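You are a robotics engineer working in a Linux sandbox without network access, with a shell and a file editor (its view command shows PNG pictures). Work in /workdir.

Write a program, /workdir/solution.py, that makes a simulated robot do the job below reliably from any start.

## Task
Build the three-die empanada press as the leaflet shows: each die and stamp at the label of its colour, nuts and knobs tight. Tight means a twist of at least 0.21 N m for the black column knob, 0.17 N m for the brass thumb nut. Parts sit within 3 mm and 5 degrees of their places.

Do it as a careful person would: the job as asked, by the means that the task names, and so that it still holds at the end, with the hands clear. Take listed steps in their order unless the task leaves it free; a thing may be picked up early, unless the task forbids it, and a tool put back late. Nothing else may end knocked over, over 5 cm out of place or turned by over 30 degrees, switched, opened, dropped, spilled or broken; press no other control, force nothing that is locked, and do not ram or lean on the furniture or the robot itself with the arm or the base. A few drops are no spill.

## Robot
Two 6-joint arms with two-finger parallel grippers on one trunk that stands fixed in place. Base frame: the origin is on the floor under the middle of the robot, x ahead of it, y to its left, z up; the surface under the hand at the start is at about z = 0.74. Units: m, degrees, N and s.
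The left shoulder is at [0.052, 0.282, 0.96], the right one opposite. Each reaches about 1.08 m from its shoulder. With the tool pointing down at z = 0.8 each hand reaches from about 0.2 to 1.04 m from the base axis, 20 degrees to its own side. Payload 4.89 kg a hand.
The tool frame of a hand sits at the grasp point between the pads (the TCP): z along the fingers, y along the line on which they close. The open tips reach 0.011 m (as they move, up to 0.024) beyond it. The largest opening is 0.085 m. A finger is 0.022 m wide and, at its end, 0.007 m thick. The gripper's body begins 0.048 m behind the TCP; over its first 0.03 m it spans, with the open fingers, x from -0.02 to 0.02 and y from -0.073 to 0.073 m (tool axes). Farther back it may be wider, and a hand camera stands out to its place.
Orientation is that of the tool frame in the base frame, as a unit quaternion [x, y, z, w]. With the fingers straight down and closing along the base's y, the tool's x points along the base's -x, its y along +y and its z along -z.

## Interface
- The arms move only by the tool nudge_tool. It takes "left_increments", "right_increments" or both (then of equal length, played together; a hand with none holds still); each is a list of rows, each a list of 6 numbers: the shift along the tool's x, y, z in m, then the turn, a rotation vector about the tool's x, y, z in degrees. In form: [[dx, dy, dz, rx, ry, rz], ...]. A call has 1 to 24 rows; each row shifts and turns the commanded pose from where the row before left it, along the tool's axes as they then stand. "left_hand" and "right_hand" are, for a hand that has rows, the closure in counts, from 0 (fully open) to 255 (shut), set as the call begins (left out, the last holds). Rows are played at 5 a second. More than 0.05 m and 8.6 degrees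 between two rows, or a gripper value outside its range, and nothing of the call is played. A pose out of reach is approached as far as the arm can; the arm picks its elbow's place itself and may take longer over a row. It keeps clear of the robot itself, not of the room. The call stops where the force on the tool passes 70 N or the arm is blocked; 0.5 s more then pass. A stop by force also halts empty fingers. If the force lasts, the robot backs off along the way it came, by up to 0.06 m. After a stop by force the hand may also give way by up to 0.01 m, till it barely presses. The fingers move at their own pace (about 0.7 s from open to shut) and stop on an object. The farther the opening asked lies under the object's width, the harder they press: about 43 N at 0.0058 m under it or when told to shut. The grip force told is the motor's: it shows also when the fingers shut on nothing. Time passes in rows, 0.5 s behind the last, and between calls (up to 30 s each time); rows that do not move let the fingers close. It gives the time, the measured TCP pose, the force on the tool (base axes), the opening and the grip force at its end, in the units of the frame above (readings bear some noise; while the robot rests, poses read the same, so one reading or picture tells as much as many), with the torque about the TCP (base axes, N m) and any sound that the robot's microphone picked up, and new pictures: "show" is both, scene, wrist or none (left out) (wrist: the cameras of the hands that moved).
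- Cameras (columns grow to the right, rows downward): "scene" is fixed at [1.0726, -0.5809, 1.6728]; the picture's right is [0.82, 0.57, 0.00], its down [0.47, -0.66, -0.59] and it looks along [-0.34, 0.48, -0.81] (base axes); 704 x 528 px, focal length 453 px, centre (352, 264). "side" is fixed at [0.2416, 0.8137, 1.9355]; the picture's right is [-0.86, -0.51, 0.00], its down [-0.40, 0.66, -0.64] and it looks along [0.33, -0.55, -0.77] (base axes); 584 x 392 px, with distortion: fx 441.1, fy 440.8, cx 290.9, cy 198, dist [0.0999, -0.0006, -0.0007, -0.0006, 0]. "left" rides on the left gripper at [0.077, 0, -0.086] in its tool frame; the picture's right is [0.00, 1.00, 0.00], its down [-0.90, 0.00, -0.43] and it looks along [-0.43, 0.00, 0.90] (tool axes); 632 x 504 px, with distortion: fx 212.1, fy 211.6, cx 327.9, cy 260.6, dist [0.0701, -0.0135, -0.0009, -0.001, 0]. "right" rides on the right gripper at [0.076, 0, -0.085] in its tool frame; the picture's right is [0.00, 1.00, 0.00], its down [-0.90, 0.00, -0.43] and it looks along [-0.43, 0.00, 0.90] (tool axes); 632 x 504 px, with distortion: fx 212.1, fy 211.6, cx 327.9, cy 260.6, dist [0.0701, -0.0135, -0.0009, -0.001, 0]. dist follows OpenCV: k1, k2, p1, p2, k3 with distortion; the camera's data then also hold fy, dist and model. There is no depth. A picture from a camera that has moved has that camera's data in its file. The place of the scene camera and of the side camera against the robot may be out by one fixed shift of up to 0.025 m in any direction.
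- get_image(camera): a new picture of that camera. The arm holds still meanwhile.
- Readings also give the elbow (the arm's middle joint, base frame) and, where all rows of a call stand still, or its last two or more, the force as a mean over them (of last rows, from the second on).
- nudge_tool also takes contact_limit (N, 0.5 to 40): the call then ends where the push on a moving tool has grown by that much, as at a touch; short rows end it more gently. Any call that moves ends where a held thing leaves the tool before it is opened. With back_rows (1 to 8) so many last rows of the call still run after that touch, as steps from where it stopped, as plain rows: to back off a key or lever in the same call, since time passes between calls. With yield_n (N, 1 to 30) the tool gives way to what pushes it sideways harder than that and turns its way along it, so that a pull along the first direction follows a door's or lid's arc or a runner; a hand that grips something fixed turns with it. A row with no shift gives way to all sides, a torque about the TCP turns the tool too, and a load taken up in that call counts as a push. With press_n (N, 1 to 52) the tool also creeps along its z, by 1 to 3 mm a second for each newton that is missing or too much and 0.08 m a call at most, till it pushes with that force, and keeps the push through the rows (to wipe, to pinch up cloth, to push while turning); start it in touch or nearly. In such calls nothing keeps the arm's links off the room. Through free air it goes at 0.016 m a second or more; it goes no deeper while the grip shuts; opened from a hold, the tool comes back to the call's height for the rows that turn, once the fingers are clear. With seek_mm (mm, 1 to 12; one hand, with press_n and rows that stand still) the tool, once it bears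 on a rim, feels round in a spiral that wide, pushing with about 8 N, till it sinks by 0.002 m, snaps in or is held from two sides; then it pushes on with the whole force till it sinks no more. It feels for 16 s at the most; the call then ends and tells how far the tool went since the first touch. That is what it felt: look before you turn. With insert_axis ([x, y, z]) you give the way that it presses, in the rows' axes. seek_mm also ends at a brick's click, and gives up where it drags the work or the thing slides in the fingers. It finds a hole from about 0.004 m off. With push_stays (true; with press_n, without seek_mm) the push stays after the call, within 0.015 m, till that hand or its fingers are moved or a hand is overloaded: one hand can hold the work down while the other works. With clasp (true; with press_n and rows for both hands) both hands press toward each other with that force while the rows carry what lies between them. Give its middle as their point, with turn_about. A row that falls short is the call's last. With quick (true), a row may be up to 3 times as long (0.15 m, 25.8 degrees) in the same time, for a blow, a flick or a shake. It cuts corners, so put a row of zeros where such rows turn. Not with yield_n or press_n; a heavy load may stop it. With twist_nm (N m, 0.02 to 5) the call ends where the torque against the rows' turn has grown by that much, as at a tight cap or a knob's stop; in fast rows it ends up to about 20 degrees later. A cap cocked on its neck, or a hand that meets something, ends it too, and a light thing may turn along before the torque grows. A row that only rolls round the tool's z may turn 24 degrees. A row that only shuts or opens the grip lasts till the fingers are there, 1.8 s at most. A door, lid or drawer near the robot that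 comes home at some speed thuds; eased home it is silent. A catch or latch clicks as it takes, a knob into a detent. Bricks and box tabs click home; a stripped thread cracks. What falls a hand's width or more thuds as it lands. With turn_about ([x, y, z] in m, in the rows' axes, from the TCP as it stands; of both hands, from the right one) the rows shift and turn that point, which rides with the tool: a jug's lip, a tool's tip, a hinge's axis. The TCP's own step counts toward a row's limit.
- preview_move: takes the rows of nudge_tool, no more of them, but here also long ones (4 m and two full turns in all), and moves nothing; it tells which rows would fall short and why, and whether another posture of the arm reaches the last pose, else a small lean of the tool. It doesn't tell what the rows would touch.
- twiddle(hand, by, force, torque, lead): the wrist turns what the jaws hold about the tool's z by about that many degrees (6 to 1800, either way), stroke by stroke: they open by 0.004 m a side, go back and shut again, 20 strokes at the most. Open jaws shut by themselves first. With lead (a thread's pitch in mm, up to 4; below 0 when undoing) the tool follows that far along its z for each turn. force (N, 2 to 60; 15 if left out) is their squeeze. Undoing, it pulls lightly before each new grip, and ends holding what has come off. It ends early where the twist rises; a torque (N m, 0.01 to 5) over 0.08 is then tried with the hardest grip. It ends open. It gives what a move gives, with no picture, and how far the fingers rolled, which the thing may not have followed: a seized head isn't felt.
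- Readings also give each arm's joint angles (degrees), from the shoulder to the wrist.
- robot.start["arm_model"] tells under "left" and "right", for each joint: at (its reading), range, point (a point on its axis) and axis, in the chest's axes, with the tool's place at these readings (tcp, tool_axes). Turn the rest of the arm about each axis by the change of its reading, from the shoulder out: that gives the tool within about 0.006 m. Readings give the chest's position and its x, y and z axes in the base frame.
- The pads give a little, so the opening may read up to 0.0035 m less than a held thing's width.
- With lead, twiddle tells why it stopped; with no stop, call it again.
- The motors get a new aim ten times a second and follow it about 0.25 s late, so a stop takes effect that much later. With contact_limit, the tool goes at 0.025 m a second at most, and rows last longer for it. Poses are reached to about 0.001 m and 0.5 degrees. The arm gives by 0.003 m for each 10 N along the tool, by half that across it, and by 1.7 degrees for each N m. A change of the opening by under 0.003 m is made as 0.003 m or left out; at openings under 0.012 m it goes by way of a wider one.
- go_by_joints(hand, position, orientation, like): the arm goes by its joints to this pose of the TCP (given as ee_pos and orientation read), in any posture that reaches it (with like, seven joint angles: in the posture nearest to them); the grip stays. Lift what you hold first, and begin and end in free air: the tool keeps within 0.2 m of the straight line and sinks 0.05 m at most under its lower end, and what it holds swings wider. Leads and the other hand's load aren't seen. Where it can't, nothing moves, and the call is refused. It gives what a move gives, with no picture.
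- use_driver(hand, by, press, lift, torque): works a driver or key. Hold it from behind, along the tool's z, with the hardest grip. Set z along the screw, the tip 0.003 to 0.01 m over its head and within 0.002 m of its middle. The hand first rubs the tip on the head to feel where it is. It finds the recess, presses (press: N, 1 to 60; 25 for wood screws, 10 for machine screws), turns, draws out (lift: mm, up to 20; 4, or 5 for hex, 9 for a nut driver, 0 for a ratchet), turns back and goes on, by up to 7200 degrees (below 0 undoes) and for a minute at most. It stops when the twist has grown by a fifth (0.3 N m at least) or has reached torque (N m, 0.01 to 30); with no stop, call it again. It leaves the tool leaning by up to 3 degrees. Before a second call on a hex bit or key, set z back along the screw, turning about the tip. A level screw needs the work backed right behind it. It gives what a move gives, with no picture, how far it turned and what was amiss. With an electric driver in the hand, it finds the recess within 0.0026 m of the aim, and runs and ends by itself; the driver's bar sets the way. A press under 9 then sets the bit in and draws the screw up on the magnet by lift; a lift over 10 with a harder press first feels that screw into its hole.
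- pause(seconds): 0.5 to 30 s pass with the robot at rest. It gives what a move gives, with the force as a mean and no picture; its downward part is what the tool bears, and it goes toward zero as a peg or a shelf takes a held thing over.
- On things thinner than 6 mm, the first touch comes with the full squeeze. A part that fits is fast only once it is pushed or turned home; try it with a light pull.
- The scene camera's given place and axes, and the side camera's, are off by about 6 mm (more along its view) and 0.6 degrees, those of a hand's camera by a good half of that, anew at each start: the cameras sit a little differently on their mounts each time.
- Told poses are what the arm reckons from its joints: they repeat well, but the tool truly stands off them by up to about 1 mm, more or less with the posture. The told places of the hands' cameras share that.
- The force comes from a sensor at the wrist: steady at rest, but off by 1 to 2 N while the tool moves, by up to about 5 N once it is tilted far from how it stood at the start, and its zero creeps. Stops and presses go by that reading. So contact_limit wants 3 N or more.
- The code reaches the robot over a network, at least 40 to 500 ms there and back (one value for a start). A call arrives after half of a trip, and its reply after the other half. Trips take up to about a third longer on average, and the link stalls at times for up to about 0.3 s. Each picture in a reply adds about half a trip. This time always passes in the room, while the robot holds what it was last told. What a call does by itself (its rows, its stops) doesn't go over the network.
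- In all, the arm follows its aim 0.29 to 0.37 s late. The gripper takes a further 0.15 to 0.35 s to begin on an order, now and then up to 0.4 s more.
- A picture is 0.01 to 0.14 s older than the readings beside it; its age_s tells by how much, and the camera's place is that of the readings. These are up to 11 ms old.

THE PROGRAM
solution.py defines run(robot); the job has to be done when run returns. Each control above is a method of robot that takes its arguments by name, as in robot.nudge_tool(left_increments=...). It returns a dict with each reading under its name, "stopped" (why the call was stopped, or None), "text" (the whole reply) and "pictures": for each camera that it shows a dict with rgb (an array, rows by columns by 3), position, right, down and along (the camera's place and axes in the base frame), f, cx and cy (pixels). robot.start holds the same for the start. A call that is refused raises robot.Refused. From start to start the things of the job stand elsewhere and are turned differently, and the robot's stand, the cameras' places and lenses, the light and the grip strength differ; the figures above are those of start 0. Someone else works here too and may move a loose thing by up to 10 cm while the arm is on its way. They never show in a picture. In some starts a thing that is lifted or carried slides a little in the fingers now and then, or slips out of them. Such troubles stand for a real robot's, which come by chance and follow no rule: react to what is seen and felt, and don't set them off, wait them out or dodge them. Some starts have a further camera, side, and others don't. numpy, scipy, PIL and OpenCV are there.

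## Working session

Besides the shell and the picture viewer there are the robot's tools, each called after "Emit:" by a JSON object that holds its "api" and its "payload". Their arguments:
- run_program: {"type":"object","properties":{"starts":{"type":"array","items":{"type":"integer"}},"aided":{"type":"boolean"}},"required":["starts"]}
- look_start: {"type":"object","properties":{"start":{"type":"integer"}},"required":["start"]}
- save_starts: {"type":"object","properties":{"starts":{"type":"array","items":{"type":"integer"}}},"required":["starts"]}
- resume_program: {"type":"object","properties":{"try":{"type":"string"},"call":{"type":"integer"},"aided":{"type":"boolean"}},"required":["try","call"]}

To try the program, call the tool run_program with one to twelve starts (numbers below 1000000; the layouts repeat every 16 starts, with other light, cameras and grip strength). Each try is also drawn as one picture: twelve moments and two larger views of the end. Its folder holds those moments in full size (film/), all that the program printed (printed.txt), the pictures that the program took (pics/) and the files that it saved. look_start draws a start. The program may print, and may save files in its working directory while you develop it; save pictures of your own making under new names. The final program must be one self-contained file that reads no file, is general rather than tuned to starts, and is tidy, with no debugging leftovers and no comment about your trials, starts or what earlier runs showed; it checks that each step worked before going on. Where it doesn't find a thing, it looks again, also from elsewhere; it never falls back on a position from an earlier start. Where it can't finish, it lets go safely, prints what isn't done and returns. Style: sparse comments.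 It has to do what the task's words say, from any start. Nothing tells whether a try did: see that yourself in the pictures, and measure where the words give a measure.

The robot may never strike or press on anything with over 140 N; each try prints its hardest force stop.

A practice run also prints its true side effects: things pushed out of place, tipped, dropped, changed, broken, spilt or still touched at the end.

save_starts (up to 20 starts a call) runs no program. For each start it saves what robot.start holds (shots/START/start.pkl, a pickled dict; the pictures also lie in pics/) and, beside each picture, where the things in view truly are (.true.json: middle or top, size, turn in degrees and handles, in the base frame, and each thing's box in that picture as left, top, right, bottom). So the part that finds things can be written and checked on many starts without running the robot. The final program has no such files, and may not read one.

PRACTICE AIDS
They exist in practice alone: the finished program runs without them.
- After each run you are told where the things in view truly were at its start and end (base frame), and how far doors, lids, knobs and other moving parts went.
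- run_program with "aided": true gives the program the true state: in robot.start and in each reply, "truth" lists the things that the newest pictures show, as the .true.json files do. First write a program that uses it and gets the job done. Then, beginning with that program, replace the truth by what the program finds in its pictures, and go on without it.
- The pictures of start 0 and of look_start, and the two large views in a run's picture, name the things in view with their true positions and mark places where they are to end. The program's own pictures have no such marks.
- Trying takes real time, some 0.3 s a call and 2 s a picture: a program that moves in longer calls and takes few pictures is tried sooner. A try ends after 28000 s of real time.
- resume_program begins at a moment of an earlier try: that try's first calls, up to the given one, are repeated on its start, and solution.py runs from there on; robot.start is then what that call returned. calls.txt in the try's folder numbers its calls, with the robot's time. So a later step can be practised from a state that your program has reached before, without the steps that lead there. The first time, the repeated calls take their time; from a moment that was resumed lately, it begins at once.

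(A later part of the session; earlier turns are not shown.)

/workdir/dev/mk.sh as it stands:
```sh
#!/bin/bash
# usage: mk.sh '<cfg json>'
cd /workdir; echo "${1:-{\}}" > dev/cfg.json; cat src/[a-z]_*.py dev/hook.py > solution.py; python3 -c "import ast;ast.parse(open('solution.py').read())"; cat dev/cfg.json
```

```bash
cd /workdir && cat src/e_plan.py
```

```text
# ---------------------------------------------------------------- planning

ALL_ROUND = tuple(range(-180, 180, 15))
# Per kind: where the pads meet (x, y), the height of their lowest corner, the width there (all mm),
# the headings of the hand against the part, and a cost. The platen swings in a grip that is askew.
GRIPS = {
    'die': [((0, -6), 10, 76, (90, -90), 0), ((0, 0), 6, 48, (0, 180), 0)],
    'pad': [((-1, 5.8), 6, 51.8, (77, -103), 0), ((1, 5.8), 6, 51.8, (103, -77), 0), ((0, 0), 2.5, 26.8, (0, 180), 0)],
    'spring': [((0, 0), 33, 22, ALL_ROUND, 0)],
    'platen': [((x, 0), 22, 5.7, (90 - skew, 90 + skew, skew - 90, -90 - skew), skew ** 2 / 250)
               for x in (-40, 40) for skew in (3, 8, 14, 21, 30)],
    'collar': [((0, 0), 1.5, 26, ALL_ROUND, 0)],
    'knob': [((0, 0), 7, 32, ALL_ROUND, 0)],
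    'stamp': [((0, 0), 23.5, 28, ALL_ROUND, 0)],
    'bar': [((x, 0), 1.5, 24, (0, 180), 0) for x in (-60, 60, 0)],
    'nut': [((0, 0), 5, 24, ALL_ROUND, 0)],
}
SHALLOW_DIE_GRIP = [((0, -4), 14, 76, (90,), 0)]
# The lean and spin of the hand, and what they cost: the camera sees best from above the part.
STANCES = ((45, 180, 0), (35, 180, 0.1), (52, 180, 0.5), (22, 180, 0.6), (10, 180, 0.9),
           (0, 0, 1.0), (15, 0, 1.2), (30, 0, 1.5), (47, 0, 2.5))
OUTLOOKS = ((45, 180), (22, 180), (0, 0), (18, 0), (35, 0), (30, 90), (30, -90))
CAMERA = np.array([0.0765, 0, -0.0855])


def pads_at(point, heading, lean, spin, width):
    """The tool pose that has the pads' lowest corner level with the point, and the point between them."""
    R, lying = tool_axes(heading, lean, spin), tool_axes(heading, lean, 0)
    corner = tip_reach(width) * R[:, 2] + 11 * MM * lying[:, 0]
    back = 11 * MM * max(0.0, 1 - lean / 45) ** 2 * rz(heading)[:, 0]
    return pose(np.asarray(point) - back - corner, R)


class Grip:
    """A way for one arm to hold a part: G is the tool's pose in the part's frame."""

    def __init__(self, arm, G, width, cost, family=None, heading=0, spare=7 * MM):
        self.arm, self.G, self.width, self.cost, self.family, self.heading = arm, G, width, cost, family, heading
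        self.opening = min(WIDE, width + 2 * spare)


@functools.lru_cache(maxsize=None)
def stray_grips(kind):
    """Grips from all round the closing line, as (G, width, cost, heading), for a part that may lie any way up."""
    body, grips = SHAPES[kind].prisms[kind == 'platen'], []
    heights = np.linspace(body.z0, body.z1, 21)
    for xy, _, width, headings, extra in GRIPS[kind]:
        line = with_z(np.tile(xy, (len(heights), 1)) * MM, heights)
        for heading, lean in itertools.product(headings, np.arange(-180, 180, 7.5)):
            R = tool_axes(heading, lean, 0)
            for k, depth in itertools.product((10, 4, 16), (7, 3, 0)):
                tips = line[k] + depth * MM * R[:, 2]
                x, _, z = ((line - tips) @ R).T
                touching = np.mean((np.abs(x) < 10 * MM) & (z < -MM)) * (body.z1 - body.z0)
                if touching > 3 * MM:
                    cost = extra + 1.5 * max(0, 1 - touching / 0.012) + (7 - depth) / 30
                    cost += 20 * abs(heights[k] - heights[10])
                    grips.append((pose(tips - tip_reach(width * MM) * R[:, 2], R), width * MM, cost, heading))
    return grips


def grips_of(arms, table):
    return [Grip(arm, pads_at(np.r_[xy, z] * MM, heading, lean, spin, width * MM), width * MM, cost + extra,
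                 (arm.name, tuple(np.round(rz(-heading)[:2, :2] @ xy)), z, lean, spin), heading)
            for arm in arms for xy, z, width, headings, extra in table for lean, spin, cost in STANCES
            for heading in headings]


class Room:
    """What stands where, and which poses and ways are free."""

    def __init__(self, arms):
        self.arms, self.parts, self.base, self.table = arms, [], None, TABLE_Z
        self.bench, self.flavours, self.blocker, self.spots, self.leaflets = None, None, None, [], []

    def others(self, *parts):
        parts += tuple(arm.held for arm in self.arms)
        return [p for p in self.parts + self.leaflets + [self.base] if p and p not in parts and not p.lost]

    def mark_bench(self, bench, leaflet):
        """Lays out spots for regripping, well inside the table's outline."""
        grid = np.mgrid[BENCH_LOW[0]:self.base.T[0, 3]:0.03, BENCH_LOW[1]:BENCH_HIGH[1]:0.03].reshape(2, -1).T
        self.spots = [xy for xy in grid if inside(bench, xy) > 0.06]
        self.bench, self.leaflets = bench, [leaflet]

    def gap(self, balls, parts):
        """The least distance from the balls to these parts and to the leaflet behind the base."""
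        gap = 1.0
        low = (balls[:, :3] - balls[:, 3:]).min(0)
        high = (balls[:, :3] + balls[:, 3:]).max(0)
        for part in parts:
            reach = part.shape.radius + part.shape.height + 0.03
            if (part.T[:3, 3] < low - reach).any() or (part.T[:3, 3] > high + reach).any():
                continue
            points = apply(inverse(part.T), balls[:, :3])
            for prism in part.shape.prisms:
                near = (np.maximum(prism.low - points, points - prism.high).max(1) - balls[:, 3]) < 0.03
                if near.any():
                    gap = min(gap, (prism.distance(points[near]) - balls[near, 3]).min())
        if self.blocker is not None:
            gap = min(gap, (cdist(balls[:, :3], self.blocker[:, :3]) - balls[:, 3:] - self.blocker[:, 3]).min())
        return gap

    def body(self, arm, T, q, opening):
        hand = hand_balls(round(opening / MM))
        return np.c_[apply(T, hand[:, :3]), hand[:, 3]], arm_at(arm.side, q)[1]

    def block_with(self, arm):
        """Makes this arm, as it stands, an obstacle for the other one."""
        hand, links = self.body(arm, arm.aim, arm.read('joint angles'), arm.opening)
        balls = [hand[:3], hand[3::5] + [0, 0, 0, 3 * MM], links]
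        if arm.held:
            balls.append(with_z(apply(arm.aim, self.load(arm.held, arm.in_hand)), 0))
        self.blocker = np.vstack(balls)

    def free(self, arm, T, opening, parts, margin, floor=0.0, load=None):
        """The joint angles for this pose, if the arm and its load keep the margin from the parts there."""
        q = arm.joints(T)
        if q is None:
            return None
        hand, links = self.body(arm, T, q, opening)
        if load is not None:
            hand = np.vstack([hand, np.c_[apply(T, load), np.zeros(len(load))]])
        if any((b[:, 2] - b[:, 3]).min() < self.table + least for b, least in ((hand, floor), (links, 0.012))):
            return None
        return q if self.gap(hand, parts) > margin and self.gap(links, parts) > max(margin, 4 * MM) else None

    def load(self, part, in_hand):
        return apply(in_hand, np.vstack([part.shape.edges[:, :3], part.shape.corners])) if part else None

    def departures(self, arm, opening):
        """The hand's pose and, in case that is at the end of the arm's range, a free one close by that is not."""
        yield arm.aim
        load = self.load(arm.held, arm.in_hand)
        for back, turn, rise in itertools.product((0, 0.015, 0.04), (0, 5, -5, 12, -12), (0.02, 0.05, 0)):
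            T = spun(arm.drawn_in(arm.aim, back, rise), turn, arm.aim[:3, 3])
            q = self.free(arm, T, opening, self.others(), 2 * MM, 0, load) if arm.reaches(T) else None
            if q is not None and abs(q[6]) < 170 and abs(q[6] - arm.read('joint angles')[6]) < 40:
                yield T
                return

    def way(self, arm, start, goal, opening, part=None, in_hand=None):
        """Poses that lead up from the start, across, and down to the goal, as low as is safe."""
        parts, load = self.others(part), self.load(part, in_hand)
        floor = 0.07 if any(p.lost for p in self.parts) else 0.02
        for height in np.arange(min(start[2, 3], goal[2, 3]), 1.13, 0.02):
            a, b = (shifted(T, UP * max(0, height - T[2, 3])) for T in (start, goal))
            qa, qb = (self.free(arm, T, opening, parts, 0.014, floor, load) for T in (a, b))
            if qa is None or qb is None:
                continue
            for path in self.crossings(arm, a, b, qa, qb, part is not None):
                if all(self.free(arm, T, opening, parts, 0.014, floor, load) is not None for T in path):
                    return (between(start, a, 0.025, 8) + [a] + path[(len(path) + 1) % 2::2] + [b]
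                            + between(b, goal, 0.02, 8))
        return None

    def crossings(self, arm, a, b, qa, qb, loaded):
        """Ways from a to b: straight with the load kept level, or else by the joints."""
        turn = b[:3, :3] @ a[:3, :3].T
        if loaded and turn[2, 2] > 0.97:
            for yaw in sorted((yaw_of(turn) + k for k in (-360, 0, 360)), key=abs)[:2]:
                rest = rotvec(rz(-yaw) @ turn)
                n = math.ceil(max(np.linalg.norm((b - a)[:3, 3]) / 0.021, abs(yaw) / 4, 1))
                path = [pose(a[:3, 3] + (b - a)[:3, 3] * f, rz(yaw * f) @ from_rotvec(rest * f) @ a[:3, :3])
                        for f in np.arange(1, n + 1) / n]
                q = [qa] + [arm.joints(T) for T in path]
                if all(j is not None for j in q) and np.abs(np.diff(q, axis=0)).max() < 30:
                    yield path
                    return
        else:
            turning = np.linalg.norm((qb - qa)[[0, 5, 6]]) + abs((qb - qa) @ [0, 1, 0, 1, -1, 0, 0])
            reach = np.linalg.norm((b - a)[:3, 3]) / (0.021 if loaded else 0.03)
            n = math.ceil(max(reach, turning / (4 if loaded else 9), 1))
            yield [arm_at(arm.side, qa + (qb - qa) * k / n)[0] for k in range(1, n + 1)]

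    def rated(self, grips, T, part, margin, lift=0.0, floor=0.0):
        """Those grips that can take or leave the part at this pose, cheapest first, with their cost."""
        parts, options = self.others(part), []
        for grip in grips:
            tool = shifted(T @ grip.G, UP * lift)
            q = grip.arm.joints(tool)
            if q is not None and grip.arm.joints(shifted(tool, UP * 0.06)) is not None:
                strain = max(0, 35 - q[3]) / 15 + max(0, abs(q[6]) - 167) / 5 + abs(q[5] - 90) / 90
                options.append((grip.cost + strain, grip, tool))
        for cost, grip, tool in sorted(options, key=lambda o: o[0]):
            if all(self.free(grip.arm, tool, w, parts, margin, floor) is not None for w in (grip.opening, grip.width)):
                yield cost, grip

    def carries(self, part, grip, source, target):
        return self.way(grip.arm, source @ grip.G, target @ grip.G, grip.width, part, inverse(grip.G)) is not None

    def finals(self, part, seat):
        return list(self.rated(grips_of(seat.arms, seat.grips), seat.T, part, 0.4 * MM, seat.release))

    def plan(self, part, seat):
        """A grip for the part, the pose to bring it to, and whether that is its seat or a spot for regripping.
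        None where the part is hemmed in."""
        finals = self.finals(part, seat)
        if not finals:
            raise Failed(f'no hand reaches the place of the {part}')
        table = GRIPS[part.kind] + [g for g in seat.grips if g not in GRIPS[part.kind]]
        takes = list(self.rated(grips_of(self.arms, table), part.T, part,
                                0.4 * MM if part.T[2, 3] > self.table + 0.01 else 4 * MM))
        pairs = []
        for (cost, take), (more, final) in itertools.product(takes, finals):
            twist = final.heading - take.heading
            if take.family == final.family and (not seat.period or twist % seat.period == 0):
                target = seat.T @ pose(R=rz(twist))
                pairs.append((cost + 2 * more + abs(wrap(yaw_of(target) - yaw_of(part.T))) / 150, take, target))
        for _, take, target in sorted(pairs, key=lambda p: p[0])[:40]:
            if self.carries(part, take, part.T, shifted(target, UP * (seat.entry + 6 * MM))):
                return take, target, True
        return self.regrip(part, seat, takes, finals) if takes else None

    def vacant(self, near):
        """Level poses all over the table, nearest first."""
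        for xy in sorted(self.spots, key=lambda xy: np.linalg.norm(xy - near)):
            yield pose(np.r_[xy, self.table])

    def has_room(self, part, T, margin=0.02, kind=None):
        trial = Part(kind or part.kind, T)
        on_table = all(inside(self.bench, xy) > 0.015 for xy in trial.corners)
        return on_table and not any(clash(trial, other, margin) for other in self.others(part))

    def regrip(self, part, seat, takes, finals):
        by_arm = [[f for _, f in finals if f.arm is arm][:4] for arm in self.arms]
        finals = [f for _, f in finals if any(f in group for group in by_arm)]
        takes = sorted(takes, key=lambda t: t[0] + 1.5 * t[1].family[3] / 45)
        takes = [t for _, t in takes]
        near = (part.T[:2, 3] + seat.T[:2, 3]) / 2 - [0.08, 0]
        tried = 0
        for spot in self.vacant(near):
            for final, swing in itertools.product(finals, (0, 20, -20, 40, -40)):
                T = spot @ pose(R=rz(yaw_of(seat.T) + swing))
                if not self.has_room(part, T) or not list(self.rated([final], T, part, 10 * MM)):
                    continue
                if not self.carries(part, final, T, shifted(seat.T, UP * (seat.entry + 6 * MM))):
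                    continue
                tried += 1
                for twist in np.arange(0, 360, seat.period or 45):
                    there = T @ pose(R=rz(twist))
                    for _, take in itertools.islice(self.rated(takes[:60], there, part, 6 * MM), 4):
                        if self.carries(part, take, part.T, there):
                            return take, there, False
            if tried > 60:
                break
        return None

    def astray(self, part):
        return tilt_of(part.T) > 1 or part.T[2, 3] > self.table + MM

    def laid(self, part, grip, tilt):
        """The part's pose at this tilt about the closing line, as near to a level top as the hand lets it come."""
        R = ry(tilt) @ rz(-grip.heading)
        up, balls = R[2] @ grip.G[:3], hand_balls(round(grip.width / MM))
        lowest = (part.shape.corners @ R[2]).min()
        drop = max(0.0, lowest + 1.5 * MM - (balls[:, :3] @ up[:3] + up[3] - balls[:, 3]).min())
        return pose(UP * (drop - lowest), R), drop

    def holds(self, part, T, tilt, margin, count):
        """Grips that can take the part at this pose and leave it at that tilt, each with the pose it is left in."""
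        grips, ends, spare = [], {}, min(4 * margin, 7 * MM)
        for G, width, cost, heading in stray_grips(part.kind):
            _, slant, down = T[2, :3] @ G[:3, :3]
            if down < -0.55 and abs(slant) < 0.45 and (ry(tilt) @ rz(-heading))[2] @ G[:3, 2] < -0.55:
                end, drop = self.laid(part, Grip(None, G, width, 0, heading=heading), tilt)
                for arm in self.arms if drop < 6 * MM else ():
                    grips.append(Grip(arm, G, width, cost + abs(slant) + drop / (6 * MM), spare=spare))
                    ends[grips[-1]] = end
        parts = self.others(part)
        clear = (grip for _, grip in self.rated(grips, T, part, margin, floor=MM)
                 if all(self.free(grip.arm, shifted(T @ grip.G, UP * z), grip.opening, parts, margin) is not None
                        for z in (0.015, 0.03, 0.045)))
        return [(grip, ends[grip]) for grip in itertools.islice(clear, count)]

    def righting(self, part):
        """A grip for a part that lies astray, and a pose on bare table that is upright or leads there."""
        near = np.array([min(part.T[0, 3], self.base.T[0, 3] - 0.17), part.T[1, 3]])
        spots = [T for T in self.vacant(near) if self.has_room(part, T, 0.045, 'collar')]
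        for tilts, foresee in (((0,), False), ((90, -90), True), ((90, -90), False)):
            for margin, tilt in itertools.product((3 * MM, 0.75 * MM), tilts):
                for grip, end in self.holds(part, part.T, tilt, margin, 6):
                    for T in itertools.islice(self.landings(part, grip, end, spots), 25):
                        if (not foresee or self.holds(part, T, 0, 6 * MM, 1)) and self.carries(part, grip, part.T, T):
                            return grip, T
        return None

    def landings(self, part, grip, end, spots):
        for spot in spots[:240:3]:
            turns = [spot @ pose(R=rz(yaw)) @ end for yaw in range(0, 360, 30)]
            for T in sorted(turns, key=lambda T: T[0, 2] - (T @ grip.G)[0, 2]):
                if grip.arm.reaches(T @ grip.G) and self.has_room(part, T) and any(self.rated([grip], T, part, 8 * MM)):
                    yield T

    def viewpoints(self, arm, centre, size, count=5):
        """Tool poses from which the camera sees a spot from as many sides as it can, and how far they spread."""
        parts, options = self.others(), []
        for heading, (lean, spin) in itertools.product(range(-180, 180, 30), OUTLOOKS):
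            for rise in np.arange(0, 0.13, 0.03):
                T = pose(centre + UP * (0.055 + size + rise), tool_axes(heading, lean, spin))
                if not arm.reaches(T):
                    break
                q, eye = self.free(arm, T, WIDE, parts, 0.016, centre[2] - self.table + 0.03), apply(T, CAMERA)
                if q is not None:
                    if not hidden([centre + UP * 8 * MM], eye, parts).any():
                        options.append(((eye - centre) / np.linalg.norm(eye - centre), 2 * rise, q[6], T))
                    break
        chosen, spread = [], 0.0
        while options and len(chosen) < count:
            merits = [min((np.linalg.norm(d - c[0]) for c in chosen), default=d[2]) - cost for d, cost, _, _ in options]
            spread += max(merits)
            chosen.append(options.pop(int(np.argmax(merits))))
        return [c[3] for c in sorted(chosen, key=lambda c: c[2])], spread

    def stroke(self, part, T):
        """The longest clockwise run of grips with which a hand can turn the part at this pose."""
        z, width = GRIPS[part.kind][0][1:3]
        best, parts = (0, []), self.others(part)
        for arm, (lean, spin, _) in itertools.product(self.arms, STANCES):
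            run, last = [], None
            for heading in range(180, -540, -8):
                grip = Grip(arm, pads_at([0, 0, (z + 1.5) * MM], heading, lean, spin, width * MM), width * MM, 0)
                q = arm.joints(T @ grip.G)
                if (q is None or q[3] < 22 or abs(q[6]) > 170 or arm.joints(shifted(T @ grip.G, UP * 0.05)) is None
                        or self.free(arm, T @ grip.G, grip.opening, parts, 2.5 * MM) is None):
                    run = []
                    continue
                if run and np.abs(q - last).max() > 20:
                    run = []
                run, last = run + [grip], q
                merit = min(len(run), 32) * (1 - lean / 200) - arm.parked
                if merit > best[0]:
                    best = merit, run
        if len(best[1]) < 4:
            raise Failed(f'no hand can turn the {part}')
        return best[1]


class Seat:
    """Where a part goes. All heights (mm) are above the seat: where the part meets its guides (entry),
    where it is surely in them (sure), and where the fingers have to let go of it (release)."""

    def __init__(self, room, kind, support, xyz, entry, sure, release=0.0, slack=1.8, period=0, grips=None):
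        self.kind, self.support, self.local = kind, support, pose(xyz)
        self.T = room.base.T @ self.local
        self.entry, self.sure, self.release, self.slack = (h * MM for h in (entry, sure, release, slack))
        self.period = period
        self.grips, self.arms = grips or GRIPS[kind], room.arms

    def holds(self, T):
        """Whether a part at this pose is in the seat, or so nearly that a push will bring it home."""
        off = inverse(self.T) @ T
        square = not SHAPES[self.kind].period or abs(wrap(yaw_of(off), self.period)) < 6
        high = min(4.5 * MM, 2.5 * MM + self.release)
        return square and apart(T, self.T) < 4.5 * MM and tilt_of(off) < 6 and -9 * MM < off[2, 3] < high
```

```bash
cd /workdir && cat src/g_steps.py src/b_models.py
```

```text
# ---------------------------------------------------------------- the job

TIME_LIMIT = 4500


class Job(Fitter):
    def seat(self, kind, support, x, y, z, **more):
        return Seat(self.room, kind, support, (x, y * MM, z * MM), **more)

    def choose(self, kind, colour=None):
        """A loose part of this kind; one that has not been seen yet counts as lost."""
        loose = [p for p in self.room.parts if p.kind == kind and not p.fitted and colour in (None, p.colour)]
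        if not loose:
            loose = [Part(kind, shifted(self.room.base.T, [-0.17, 0, 0]), colour)]
            loose[0].lost = True
            self.room.parts += loose
        return max(loose, key=lambda p: (p is self.handled, not p.lost, p.T[1, 3]))

    def place(self, seat, colour=None, tamp=None):
        part = self.choose(seat.kind, colour)
        arm, planned = self.take(part, seat)
        view = None
        if arm:
            self.insert(arm, seat, planned)
            view = self.let_go(arm, look=True)
        self.settle(arm, part, seat, planned, tamp, view)
        return part

    def settle(self, arm, part, seat, planned, tamp, view=None):
        """Pushes a part home at the tamping point, if it has one, and makes sure that it sits in its place."""
        hand = arm or self.arms[int(planned[1, 3] < 0)]
        target = self.reckoned(hand, seat, planned)
        part.T, part.fitted = planned, True
        try:
            if tamp:
                point = apply(target, np.array([tamp]) * MM)
                doubt = 3 * MM + max(0, seat.release - 6.5 * MM)
                if all(self.touch(hand, point, doubt, force) > 2.5 * MM for force in (6, 12)):
                    raise Failed(f'the {part} has not gone all the way down')
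            if arm:
                self.confirm(arm, part, target, view)
        except Failed:
            part.fitted = False
            raise

    def die(self, k):
        if k == 1:
            seat = self.seat('die', 'base', STATIONS[k], 0, 18, entry=7, sure=8, release=6.5, period=360,
                             grips=SHALLOW_DIE_GRIP)
            self.place(seat, self.room.flavours[k], tamp=(0, -17, 20))
        else:
            seat = self.seat('die', 'base', STATIONS[k], 0, 18, entry=7, sure=3.5, period=360)
            self.place(seat, self.room.flavours[k])

    def pad(self, k):
        seat = self.seat('pad', 'base', STATIONS[k], 2.8, 27, entry=11, sure=9, release=6.5, period=360)
        self.place(seat, tamp=(0, 2, 12))

    def spring(self, k):
        self.place(self.seat('spring', 'base', COLUMNS[k], 0, 18, entry=85, sure=10))

    def platen(self):
        self.place(self.seat('platen', 'base', 0, 0, PLATEN_Z / MM, entry=35, sure=8, slack=5, period=360))

    def collar(self, k):
        self.place(self.seat('collar', 'base', COLUMNS[k], 0, 83.5, entry=19.5, sure=10))

    def fasten(self, seat, travel, pitch, needed):
        started = [p for p in self.room.parts if p.kind == seat.kind and p.fitted and apart(p.T, seat.T) < 5 * MM]
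        self.screw(started[0] if started else self.place(seat), seat, travel * MM, pitch * MM, needed)

    def knob(self, k):
        self.fasten(self.seat('knob', 'base', COLUMNS[k], 0, 99.5, entry=4, sure=2.4), 7, 1.25, 0.21)

    def find_platen(self):
        base = self.room.base.T
        for arm in sorted(self.arms, key=lambda a: a.parked):
            views = [self.look_from(arm, apply(base, [x * arm.side, -0.03, 0.165]), yaw_of(base) + 90, 45, 180)
                     for x in (-0.06, 0.02)]
            self.locate_platen(arm, [view for view in views if view], 1.5)

    def stamp(self, k):
        self.place(self.seat('stamp', 'platen', STATIONS[k], 0, 60, entry=22, sure=8, period=90), self.room.flavours[k])

    def bar(self):
        part = self.choose('bar')
        seat = self.seat('bar', 'platen', 0, 0, 94, entry=21, sure=8, period=180)
        if part.lost:
            self.find_again(part, seat)
        arm = next((arm for arm in self.arms if arm.held is part), None)
        if not arm and (seat.holds(part.T) or self.room.finals(part, seat)):
            self.place(seat)
            return
        seat = self.seat('bar', 'platen', 0, 0, 94, entry=21, sure=17, release=13.5)
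        arm = arm or self.hand_over(part, seat)
        self.insert(arm, seat, seat.T)
        arm.held, part.T = None, seat.T
        arm.move([arm.aim @ pose(-0.004 * k * UP) for k in range(1, 11)], opening=15 * MM)
        self.right_wrist(arm)
        self.settle(arm, part, seat, seat.T, (0, 0, 10))

    def nut(self, k):
        self.fasten(self.seat('nut', 'platen', STUDS[k], 0, 111, entry=4, sure=2.4), 7, 1.0, 0.17)

    def steps(self):
        return ([('look the table over', self.survey, ())]
                + [(f'die {k + 1}', self.die, (k,)) for k in (0, 2, 1)]
                + [(f'pad {k + 1}', self.pad, (k,)) for k in range(3)]
                + [(f'spring {k + 1}', self.spring, (k,)) for k in range(2)]
                + [('platen', self.platen, ())]
                + [(f'collar {k + 1}', self.collar, (k,)) for k in range(2)]
                + [(f'knob {k + 1}', self.knob, (k,)) for k in range(2)]
                + [('look at the platen', self.find_platen, ())]
                + [(f'stamp {k + 1}', self.stamp, (k,)) for k in range(3)]
                + [('bar', self.bar, ())]
                + [(f'nut {k + 1}', self.nut, (k,)) for k in range(2)])

    def recover(self, for_good=False):
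        """Gets the hands empty and clear after a step has gone wrong. A wrist that is turned over cannot set
        its part down gently, and so keeps it for another try."""
        self.room.blocker = None
        for arm in sorted(self.arms, key=lambda a: a.held is not None):
            with contextlib.suppress(Failed):
                if arm.held and (for_good or not arm.flipped):
                    self.put_aside(arm)
                if not arm.held:
                    self.right_wrist(arm)
        if self.handled and not self.handled.fitted and all(arm.held is None for arm in self.arms):
            self.handled.lost = True

    def attempt(self, name, step, arguments):
        """Tries a step until it works. A slip is chance, and uses up less patience than any other trouble."""
        patience = 10
        while patience > 0 and self.link.reply['time'] < TIME_LIMIT:
            try:
                step(*arguments)
                return True
            except Failed as trouble:
                print(f'{name}: {trouble}')
                self.note('TROUBLE', name, trouble)
                patience -= 1 if isinstance(trouble, Dropped) else 2
                self.recover()
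        return False

    def build(self):
        steps = self.steps()
        while steps and self.attempt(*steps[0]):
            steps.pop(0)
        self.recover(for_good=True)
        for arm in self.arms:
            with contextlib.suppress(Failed):
                self.park(arm)
        print('not done: ' + ', '.join(step[0] for step in steps) if steps else 'the press is built')


def run(robot):
    Job(robot).build()

# ---------------------------------------------------------------- shapes of the parts

def rectangle(w, h, x=0.0, y=0.0):
    return np.array([[-w, -h], [w, -h], [w, h], [-w, h]]) / 2 + [x, y]


def circle(diameter, x=0.0, y=0.0, n=24):
    a = np.arange(n) * 2 * np.pi / n
    return np.c_[np.cos(a), np.sin(a)] * diameter / 2 / math.cos(math.pi / n) + [x, y]


def mirrored(half):
    return np.array(half + [(-x, y) for x, y in reversed(half)], float)


def outline(polygon, coarseness=1.0):
    """Points along a polygon, with their tangents and outward normals."""
    points, tangents = [], []
    for a, b in zip(polygon, np.roll(polygon, -1, 0)):
        length = np.linalg.norm(b - a)
        n = max(1, round(min(length / (3.5 * MM), math.sqrt(length / (0.3 * MM))) / coarseness))
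        points += [a + (b - a) * (k + 0.5) / n for k in range(n)]
        tangents += [(b - a) / length] * n
    tangents = np.array(tangents)
    return np.array(points), tangents, tangents[:, ::-1] * [1, -1]


def with_z(xy, z):
    return np.c_[xy, np.full(len(xy), z)]


class Prism:
    """An upright convex prism, given in mm. The upright edges of a smooth one show only in its outline."""

    def __init__(self, polygon, z0, z1, seen=True, smooth=False):
        self.polygon, self.z0, self.z1, self.seen = np.array(polygon) * MM, z0 * MM, z1 * MM, seen
        self.smooth = smooth or len(polygon) > 8
        side = np.roll(self.polygon, -1, 0) - self.polygon
        self.normals = side[:, ::-1] * [1, -1] / np.linalg.norm(side, axis=1, keepdims=True)
        self.planes = np.vstack([with_z(self.normals, 0), UP, -UP])
        self.offsets = np.r_[(self.normals * self.polygon).sum(1), self.z1, -self.z0]
        self.corners = np.vstack([with_z(self.polygon, self.z0), with_z(self.polygon, self.z1)])
        self.low, self.high = self.corners.min(0), self.corners.max(0)

    def edges(self):
        """Rows of: point, tangent, the normals of the two faces that meet there, and whether they crease."""
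        p, t, n = outline(self.polygon)
        rows = [np.c_[with_z(p, z), with_z(t, 0), with_z(n, 0), np.tile(face, (len(p), 1)), np.ones(len(p))]
                for z, face in ((self.z1, UP), (self.z0, -UP))]
        count = max(2, min(8, round((self.z1 - self.z0) / (4 * MM))))
        m = len(self.polygon)
        for k in range(count):
            z = self.z0 + (self.z1 - self.z0) * (k + 0.5) / count
            rows.append(np.c_[with_z(self.polygon, z), np.tile(UP, (m, 1)), with_z(self.normals, 0),
                              with_z(np.roll(self.normals, 1, 0), 0), np.full(m, not self.smooth)])
        return np.vstack(rows)

    def hides(self, points, eye, margin):
        """Which of the points lie behind this prism, grown by the margin, as seen from the eye."""
        gap = self.offsets + margin - points @ self.planes.T
        rate = (eye - points) @ self.planes.T
        t = gap / np.where(np.abs(rate) < 1e-12, 1e-12, rate)
        enter = np.where(rate < 0, t, 0).max(1)
        leave = np.where(rate >= 0, t, 1).min(1)
        return leave > np.maximum(enter, 0)

    def ranges(self, eye, rays):
        """How far the rays go from the eye before they meet this prism."""
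        rate = rays @ np.float32(self.planes.T)
        t = np.float32(self.offsets - self.planes @ eye) / np.where(np.abs(rate) < 1e-9, 1e-9, rate)
        enter = np.where(rate < 0, t, 0).max(-1)
        return np.where(np.where(rate >= 0, t, 9).min(-1) > enter, enter, np.inf)

    def distance(self, points):
        flat = (points[:, :2] @ self.normals.T - self.offsets[:-2]).max(1)
        if not self.smooth:
            box = np.maximum(self.low[:2] - points[:, :2], points[:, :2] - self.high[:2])
            flat = np.where((box > 0).all(1), np.hypot(box[:, 0], box[:, 1]), flat)
        tall = np.maximum(self.z0 - points[:, 2], points[:, 2] - self.z1)
        return np.where((flat > 0) & (tall > 0), np.hypot(flat, tall), np.maximum(flat, tall))


class Shape:
    """Prisms, the first being the main body, and outlines (marks) on its top face."""

    def __init__(self, prisms, marks=(), period=360, bore=None):
        self.prisms, self.period = prisms, period
        body = prisms[0]
        self.top, self.height = body.z1, max(p.z1 for p in prisms)
        self.marks = [np.array(m) * MM for m in marks]
        rows = [p.edges() for p in prisms if p.seen]
        for p, t, _ in map(outline, self.marks):
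            rows.append(np.c_[with_z(p, self.top), with_z(t, 0), np.tile([0, 0, 1, 0, 0, 1, 1], (len(p), 1))])
        if bore:
            p, t, _ = outline(circle(bore, n=20) * MM)
            rows.append(np.c_[with_z(p, 0), with_z(t, 0), np.tile([0, 0, -1, 0, 0, -1, 1], (len(p), 1))])
        self.edges = np.vstack(rows)
        self.corners = np.vstack([p.corners for p in prisms])
        self.radius = float(np.linalg.norm(self.corners[:, :2], axis=1).max())
        self.centre = np.array([0, 0, self.height / 2])
        face = outline(body.polygon)
        self.face = with_z(face[0] - 3 * MM * face[2], self.top)
        e = body.edges()
        e = e[np.random.default_rng(0).permutation(len(e))[:110]]
        outwards = e[:, 6:9] + e[:, 9:12]
        self.skin = np.c_[e[:, :3], outwards / np.linalg.norm(outwards, axis=1, keepdims=True)]

    def edges_seen(self, eye):
        e = self.edges
        a, b = (((eye - e[:, :3]) * e[:, k:k + 3]).sum(1) > 0 for k in (6, 9))
        e = e[(a != b) | (a & b & (e[:, 12] > 0))]
        if len(self.prisms) > 1:
            e = e[~np.any([p.hides(e[:, :3], eye, -0.3 * MM) for p in self.prisms], 0)]
        return e[:, :3], e[:, 3:6]


STATIONS = (-80 * MM, 0.0, 80 * MM)
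COLUMNS = (-145 * MM, 145 * MM)
STUDS = (-40 * MM, 40 * MM)
PLATEN_Z = 68 * MM
SHAPES = {
    'die': Shape([Prism(rectangle(76, 48), 0, 20)],
                 [mirrored([(6.3, -11.5), (17.5, -6.6), (25.3, 2), (28, 13.3), (25.6, 17.4)])]),
    'pad': Shape([Prism(mirrored([(6, -13.3), (17, -8.5), (24.2, 0.2), (26.6, 10.3), (25, 13.5)]), 0, 12)]),
    'spring': Shape([Prism(circle(22), 0, 55)], period=0),
    'platen': Shape([Prism(rectangle(320, 54), 3.5, 14)] + [Prism(circle(5.7, x, n=12), 14, 47) for x in (-40, 40)],
                    [circle(16.8, -145, n=16), circle(12.8, 145, n=16), [(-125, 0), (-115, -22), (-105, 0)]]
                    + [rectangle(17.8, 17.8, x) for x in (-80, 0, 80)]),
    'collar': Shape([Prism(circle(26), 0, 9)], [circle(8.6, n=12)], period=0),
    'knob': Shape([Prism(circle(30), 7, 22), Prism(circle(17), 0, 7, seen=False)], period=0),
    'stamp': Shape([Prism(circle(28), 22, 34), Prism(rectangle(15, 15), 0, 22, seen=False)], period=0),
    'shank': Shape([Prism(rectangle(14.9, 14.9), 0.5, 22, smooth=True), Prism(circle(28), 22, 34, seen=False)],
                   period=90),
    'bar': Shape([Prism(rectangle(196, 24), 0, 10)], [circle(7.6, x, n=12) for x in (-40, 40)], period=180),
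    'nut': Shape([Prism(circle(22.7), 5, 19), Prism(circle(15), 0, 5, seen=False)], period=0),
    'base': Shape([Prism(rectangle(338, 102), 0, 18)]
                  + [Prism(circle(d, x), 18, 83) for d, x in ((15, -145), (11, 145))]
                  + [Prism(circle(7, x, n=12), 83, 103) for x in (-145, 145)], period=180),
    'leaflet': Shape([Prism([(-3, 0), (340, 0), (167, 340)], -222, 222)]),
}
# Parts whose underside shows when they have tipped over.
WHOLE = {kind: Shape([Prism(p.polygon / MM, p.z0 / MM, p.z1 / MM) for p in SHAPES[kind].prisms], period=0, bore=bore)
         for kind, bore in (('knob', 7.6), ('nut', 6), ('stamp', None))}
LABELS = [rectangle(60, 14.3, x / MM, -40) * MM for x in STATIONS]

# Carries prisms whose outline is drawn in y and z, and whose height runs along x.
SIDEWAYS = pose(R=np.array([[0.0, 0, 1], [1, 0, 0], [0, 1, 0]]))


def finger_prisms(opening):
    """The gripper as prisms, beginning with the two finger tips."""
    w, t = opening / 2 / MM, tip_reach(opening) / MM
    pieces = [([(w, t), (w, t - 38), (w + 15, t - 38), (w + 7.5, t)], 11),
              ([(w + 2, t - 37), (w + 2, t - 52), (w + 31, t - 64), (w + 29, t - 52), (w + 15, t - 30)], 14),
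              ([(w + 1, t - 42), (7, -60), (7, -74), (w + 14, -74), (w + 14, t - 42)], 20),
              ([(w + 12, t - 39), (w + 31, t - 58), (62 + w / 4, -72), (60, -88), (20, -88)], 14)]
    prisms = [Prism(cv2.convexHull(np.float32(points) * np.float32([side, 1]))[:, 0].astype(float), -half, half)
              for points, half in pieces for side in (1, -1)]
    return prisms + [Prism(rectangle(76, 38, 0, -115), -38, 38), Prism(rectangle(70, 48, 0, -72), -20, 20),
                     Prism(rectangle(34, 38, 0, -101), -55, -30)]


@functools.lru_cache(maxsize=None)
def hand_balls(opening_mm):
    """Balls that cover the gripper and its camera, as rows (x, y, z, radius) in the tool frame."""
    balls = [[0.075, y, -0.102, 0.03] for y in (-0.015, 0.015)] + [[0.045, 0, -0.115, 0.025]]
    for k, prism in enumerate(finger_prisms(opening_mm * MM)):
        step, radius = (5.6 * MM, 0) if k < 2 else (10 * MM, 3 * MM)
        ring = np.vstack([np.linspace(a, b, math.ceil(np.linalg.norm(b - a) / step), endpoint=False)
                          for a, b in zip(prism.polygon, np.roll(prism.polygon, -1, 0))])
        for x in np.linspace(prism.z0, prism.z1, math.ceil((prism.z1 - prism.z0) / step) + 1):
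            balls += [[x, y, z, radius] for y, z in ring]
    return np.array(balls)


class Part:
    def __init__(self, kind, T, colour=None, fitted=False):
        self.kind, self.shape, self.T, self.colour = kind, SHAPES[kind], T, colour
        self.fitted, self.lost, self.faint, self.squared, self.turned = fitted, False, False, False, 0.0

    @property
    def centre(self):
        return apply(self.T, self.shape.centre)

    @property
    def corners(self):
        return apply(self.T, self.shape.corners)

    def __str__(self):
        return f'{self.colour} {self.kind}' if self.colour else self.kind
```

```bash
cd /workdir && dev/mk.sh '{"limit":600,"until":"die 1"}'; cat runs/028_start68/printed.txt; head -c 1500 runs/028_start68/calls.txt
```

```text
{"limit":600,"until":"die 1"}
die 1: no free way for the left arm
die 1: the red die could not be taken
die 1: the red die could not be taken
die 1: the red die could not be taken
die 1: the red die could not be taken
not done: die 1, die 3, die 2, pad 1, pad 2, pad 3, spring 1, spring 2, platen, collar 1, collar 2, knob 1, knob 2, look at the platen, stamp 1, stamp 2, stamp 3, bar, nut 1, nut 2
1 2.7 s nudge_tool
2 6.0 s nudge_tool
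3 8.8 s nudge_tool
4 12.1 s nudge_tool
5 18.0 s nudge_tool
6 21.4 s nudge_tool
7 25.0 s nudge_tool
8 27.9 s nudge_tool
9 31.6 s nudge_tool
10 34.2 s nudge_tool
11 37.0 s nudge_tool
12 38.1 s nudge_tool
13 42.5 s nudge_tool
14 45.8 s nudge_tool
15 50.1 s nudge_tool
16 53.7 s nudge_tool
17 57.2 s nudge_tool
18 60.1 s nudge_tool
19 64.0 s nudge_tool
20 66.5 s nudge_tool
21 69.4 s nudge_tool
22 70.7 s nudge_tool
23 75.0 s nudge_tool
24 78.3 s nudge_tool
25 111.6 s nudge_tool
26 114.8 s nudge_tool
27 116.5 s nudge_tool
28 118.6 s nudge_tool
29 120.7 s nudge_tool
30 123.0 s nudge_tool
31 125.7 s nudge_tool
32 127.9 s nudge_tool
33 130.9 s nudge_tool
34 136.9 s nudge_tool
35 138.0 s nudge_tool
36 143.9 s nudge_tool
37 145.0 s nudge_tool
38 149.4 s nudge_tool
39 154.1 s nudge_tool
40 158.8 s nudge_tool
41 163.7 s nudge_tool
42 168.9 s nudge_tool
43 180.2 s nudge_tool
44 181.9 s nudge_tool
45 184.3 s nudge_tool
46 186.7 s nudge_tool
47 192.5 s nudge_tool
48 194.0 s nudge_tool
49 196.8 s nudge_tool
50 198.9 s nudge_tool
51 204.8 s nudge_tool
52 206.4 s nudge_tool
53 212.4 s nudge_tool
54 213.5 s nudge_tool
55 219.5 s nudge_tool
56 220.6 s nudge_tool
57 226.6 s nudge_tool
58 231.3 s nudge_tool
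59 236.1 s nudge_tool
60 241.0 s nudge_tool
61 246.2 s nudge_tool
62 255.5 s nudge_tool
63 258.1 s nudge_tool
64 261.0 s nudge_tool
65 263.3 s nudge_tool
66 269.7 s nudge_tool
67 275.4 s nudge_tool
68 279.8 s nudge_tool
69 282.8 s nudge_tool
70 284.9 s nudge_t
```

Emit:
{"api": "run_program", "payload": {"starts": [68]}}

```text
start 68: the program ran to its end; ended at 1287 s after 310 calls; force stops 0; side effects: none; picture: runs/029_start68/film.png
truly, at the start (base frame, m): red empanada die middle [0.691, 0.326, 0.75], turned -72.0 degrees; ejector pad middle [0.829, 0.508, 0.746], turned 169.0 degrees; red flavour stamp middle [0.734, -0.192, 0.757], turned 23.0 degrees; yellow empanada die middle [0.78, 0.358, 0.75], turned -73.0 degrees; ejector pad middle [0.726, 0.578, 0.746], turned -130.0 degrees; yellow flavour stamp middle [0.717, -0.136, 0.757], turned -108.0 degrees; green empanada die middle [0.901, 0.303, 0.75], turned 93.0 degrees; ejector pad middle [0.689, 0.502, 0.746], turned 116.0 degrees; green flavour stamp middle [0.701, -0.291, 0.757], turned -89.0 degrees; crimping platen middle [0.735, 0.084, 0.763], turned 100.0 degrees; blue clamp bar middle [0.854, 0.002, 0.745], turned -74.0 degrees; return spring middle [0.955, 0.393, 0.767], turned -126.0 degrees; stop collar middle [0.939, -0.196, 0.744], turned -137.0 degrees; return spring middle [0.76, 0.465, 0.767], turned 158.0 degrees; stop collar middle [0.811, -0.335, 0.744], turned -174.0 degrees; black column knob middle [0.792, -0.244, 0.751], turned -48.0 degrees
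truly, at the end (base frame, m): red empanada die middle [0.692, 0.315, 0.778], turned -27.0 degrees; ejector pad middle [0.829, 0.508, 0.746], turned 169.0 degrees; red flavour stamp middle [0.734, -0.192, 0.757], turned 23.0 degrees; yellow empanada die middle [0.78, 0.358, 0.75], turned -73.0 degrees; ejector pad middle [0.726, 0.578, 0.746], turned -130.0 degrees; yellow flavour stamp middle [0.717, -0.136, 0.757], turned -108.0 degrees; green empanada die middle [0.901, 0.303, 0.75], turned 93.0 degrees; ejector pad middle [0.689, 0.502, 0.746], turned 116.0 degrees; green flavour stamp middle [0.701, -0.291, 0.757], turned -89.0 degrees; crimping platen middle [0.735, 0.084, 0.763], turned 100.0 degrees; blue clamp bar middle [0.854, 0.002, 0.745], turned -74.0 degrees; return spring middle [0.955, 0.393, 0.767], turned -126.0 degrees; stop collar middle [0.939, -0.196, 0.744], turned -137.0 degrees; return spring middle [0.76, 0.465, 0.767], turned 158.0 degrees; stop collar middle [0.811, -0.335, 0.744], turned -174.0 degrees; black column knob middle [0.792, -0.244, 0.751], turned -48.0 degrees
die 1: no free way for the left arm
die 1: the red die could not be taken
not done: die 1, die 3, die 2, pad 1, pad 2, pad 3, spring 1, spring 2, platen, collar 1, collar 2, knob 1, knob 2, look at the platen, stamp 1, stamp 2, stamp 3, bar, nut 1, nut 2
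```

```bash
cd /workdir && grep -v '^[0-9]* *!' runs/029_start68/log.txt | head -120
```

```text
11 36 touch -1.30 [1.4 -1.7 1.1]
12 38 rough [978.9 79.9 739.8] -1.30
14 46 cal left [979.7 79.9 738.5] -90.04 [4.1 0.7 4.8] [-0.23 0.17 -0.19]
21 70 touch -0.23 [-1.2 -0.3 1.9]
22 71 rough [980.3 79.8 740.1] -0.23
24 78 cal right [980.5 79.8 739.9] -89.97 [-1.8 -0.6 2.3] [0.05 0.29 0.11]
24 78 DONE look the table over cpu 38
24 78 plan red die (left,(-6.00,-0.00),10,45,180) 90 direct
26 115 refit red die [0.305 -0.596] 0.13 0.88 95
29 121 grasp red die [0.1 0.2 1.4] 75.90 42.30
29 121 TROUBLE die 1 no free way for the left arm
42 169 identify red die [699.4 341.2 749.2] 5 1.93 [699.9 340.6 758.7] 179.56
42 169 right red die 179.56 left 0.13 44.84 [700 310 763.2] 90.00
43 180 refit red die [0.019 0.082] 0.11 0.95 58
46 187 grasp red die [0.06 -0.18 0.69] 75.90 42.30
60 243 identify red die [686.9 330 766.2] 5 1.85 [711.1 327.6 762.7] 90.09
60 243 right red die 90.09 right 0.12 37.59 [700 310 739.2] 0.00
63 260 refit red die [1.1 2.4] 0.38 0.77 121
66 267 grasp red die [-0.4 -0.08 0.48] 75.90 42.80
82 331 identify red die [697.7 310.6 749.2] 5 1.86 [698 309.9 758.5] 179.95
82 331 right red die 179.95 left 0.12 45.00 [700 310 763.2] 90.00
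83 341 refit red die [0.167 0.212] 0.08 0.94 58
86 347 grasp red die [0.15 -0.2 0.05] 75.90 42.40
100 404 identify red die [688.8 327.1 766.2] 5 1.82 [710.2 327.3 762.8] 90.10
100 404 right red die 90.10 right 0.12 37.60 [700 310 739.2] 0.00
103 420 refit red die [1.1 1.8] 0.36 0.86 121
106 427 grasp red die [-0.26 -0.33 0.81] 75.90 42.50
122 490 identify red die [698.5 310.4 749.2] 5 1.85 [698.9 309.8 758.5] 179.79
122 490 right red die 179.79 left 0.12 45.03 [700 310 763.2] 90.00
123 500 refit red die [0.568 0.217] -0.14 0.94 58
126 506 grasp red die [-0.12 0.33 -0.07] 75.90 42.30
140 563 identify red die [689.1 327.2 766.2] 5 1.81 [710.6 327.4 762.7] 90.07
140 563 right red die 90.07 right 0.12 37.57 [700 310 739.2] 0.00
143 580 refit red die [1.4 2.3] 0.18 0.76 121
146 587 grasp red die [0.53 0.37 0.39] 75.90 42.40
162 651 identify red die [697.6 310.3 749.2] 5 1.86 [698.1 309.7 758.5] 179.78
162 651 right red die 179.78 left 0.12 44.87 [700 310 763.2] 90.00
163 659 refit red die [-0.025 0.138] 0.04 0.91 58
166 666 grasp red die [-0.21 0.01 -0.05] 75.90 42.80
181 726 identify red die [705.4 329.3 745.2] 5 1.69 [684.1 319.7 762.9] 90.00
181 726 right red die 90.00 left 0.12 37.50 [700 310 739.2] 0.00
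182 734 refit red die [-0.234 0.09] 0.37 0.87 121
185 742 grasp red die [0.54 0.64 0.29] 75.90 42.20
200 801 identify red die [698.9 311.6 749.2] 5 1.83 [699.4 310.7 758.3] 179.90
200 801 right red die 179.90 right 0.12 45.10 [700 310 777.2] 90.00
203 816 refit red die [0.517 0.672] 0.06 0.88 58
206 823 grasp red die [0.12 -0.22 -0.38] 48.00 42.20
222 889 identify red die [707.3 319.5 752.2] 5 0.24 [735.1 341 782.7] 3.03
228 917 identify red die [701.3 319.5 822.2] 5 1.88 [699.3 328.7 776.6] 90.19
228 917 right red die 90.19 right 0.12 37.69 [700 310 739.2] 0.00
231 935 refit red die [-0.3 2.5] -0.07 0.66 118
234 942 grasp red die [-0.11 0.67 -0.2] 48.00 42.60
249 1004 identify red die [697.3 310.8 749.2] 5 1.86 [697.8 310 758.6] 179.80
249 1004 right red die 179.80 left 0.12 45.12 [700 310 777.2] 90.00
250 1014 refit red die [0.417 0.361] 0.10 0.96 58
253 1021 grasp red die [0.77 0.06 0.8] 48.00 42.70
268 1082 identify red die [699 319.7 745.2] 5 0.25 [723.1 336.1 789.8] 90.40
274 1108 identify red die [687 310.7 815.2] 5 1.21 [701.7 304.7 776.8] 89.85
274 1108 right red die 89.85 left 0.13 37.36 [700 310 739.2] 0.00
275 1119 refit red die [-0.3 -0.282] 0.34 0.35 118
285 1163 identify red die [699.4 319.6 745.2] 5 0.24 [723.2 336 789.7] 91.08
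291 1191 identify red die [687.4 310.6 815.2] 5 1.18 [681.7 321.5 777.8] 87.87
291 1191 right red die 87.87 left 0.19 43.03 [700 310 739.2] 0.00
292 1202 refit red die [0.93 0.841] -2.00 0.38 118
302 1246 identify red die [699.1 317 745.2] 5 0.26 [735.1 339.9 765.2] 38.09
308 1274 identify red die [687.1 311 815.2] 5 1.20 [701.8 304.7 776.5] 89.71
308 1274 right red die 89.71 left 0.14 37.22 [700 310 739.2] 0.00
309 1284 refit red die [-0.357 -0.167] 1.53 0.34 118
309 1284 TROUBLE die 1 the red die could not be taken
```

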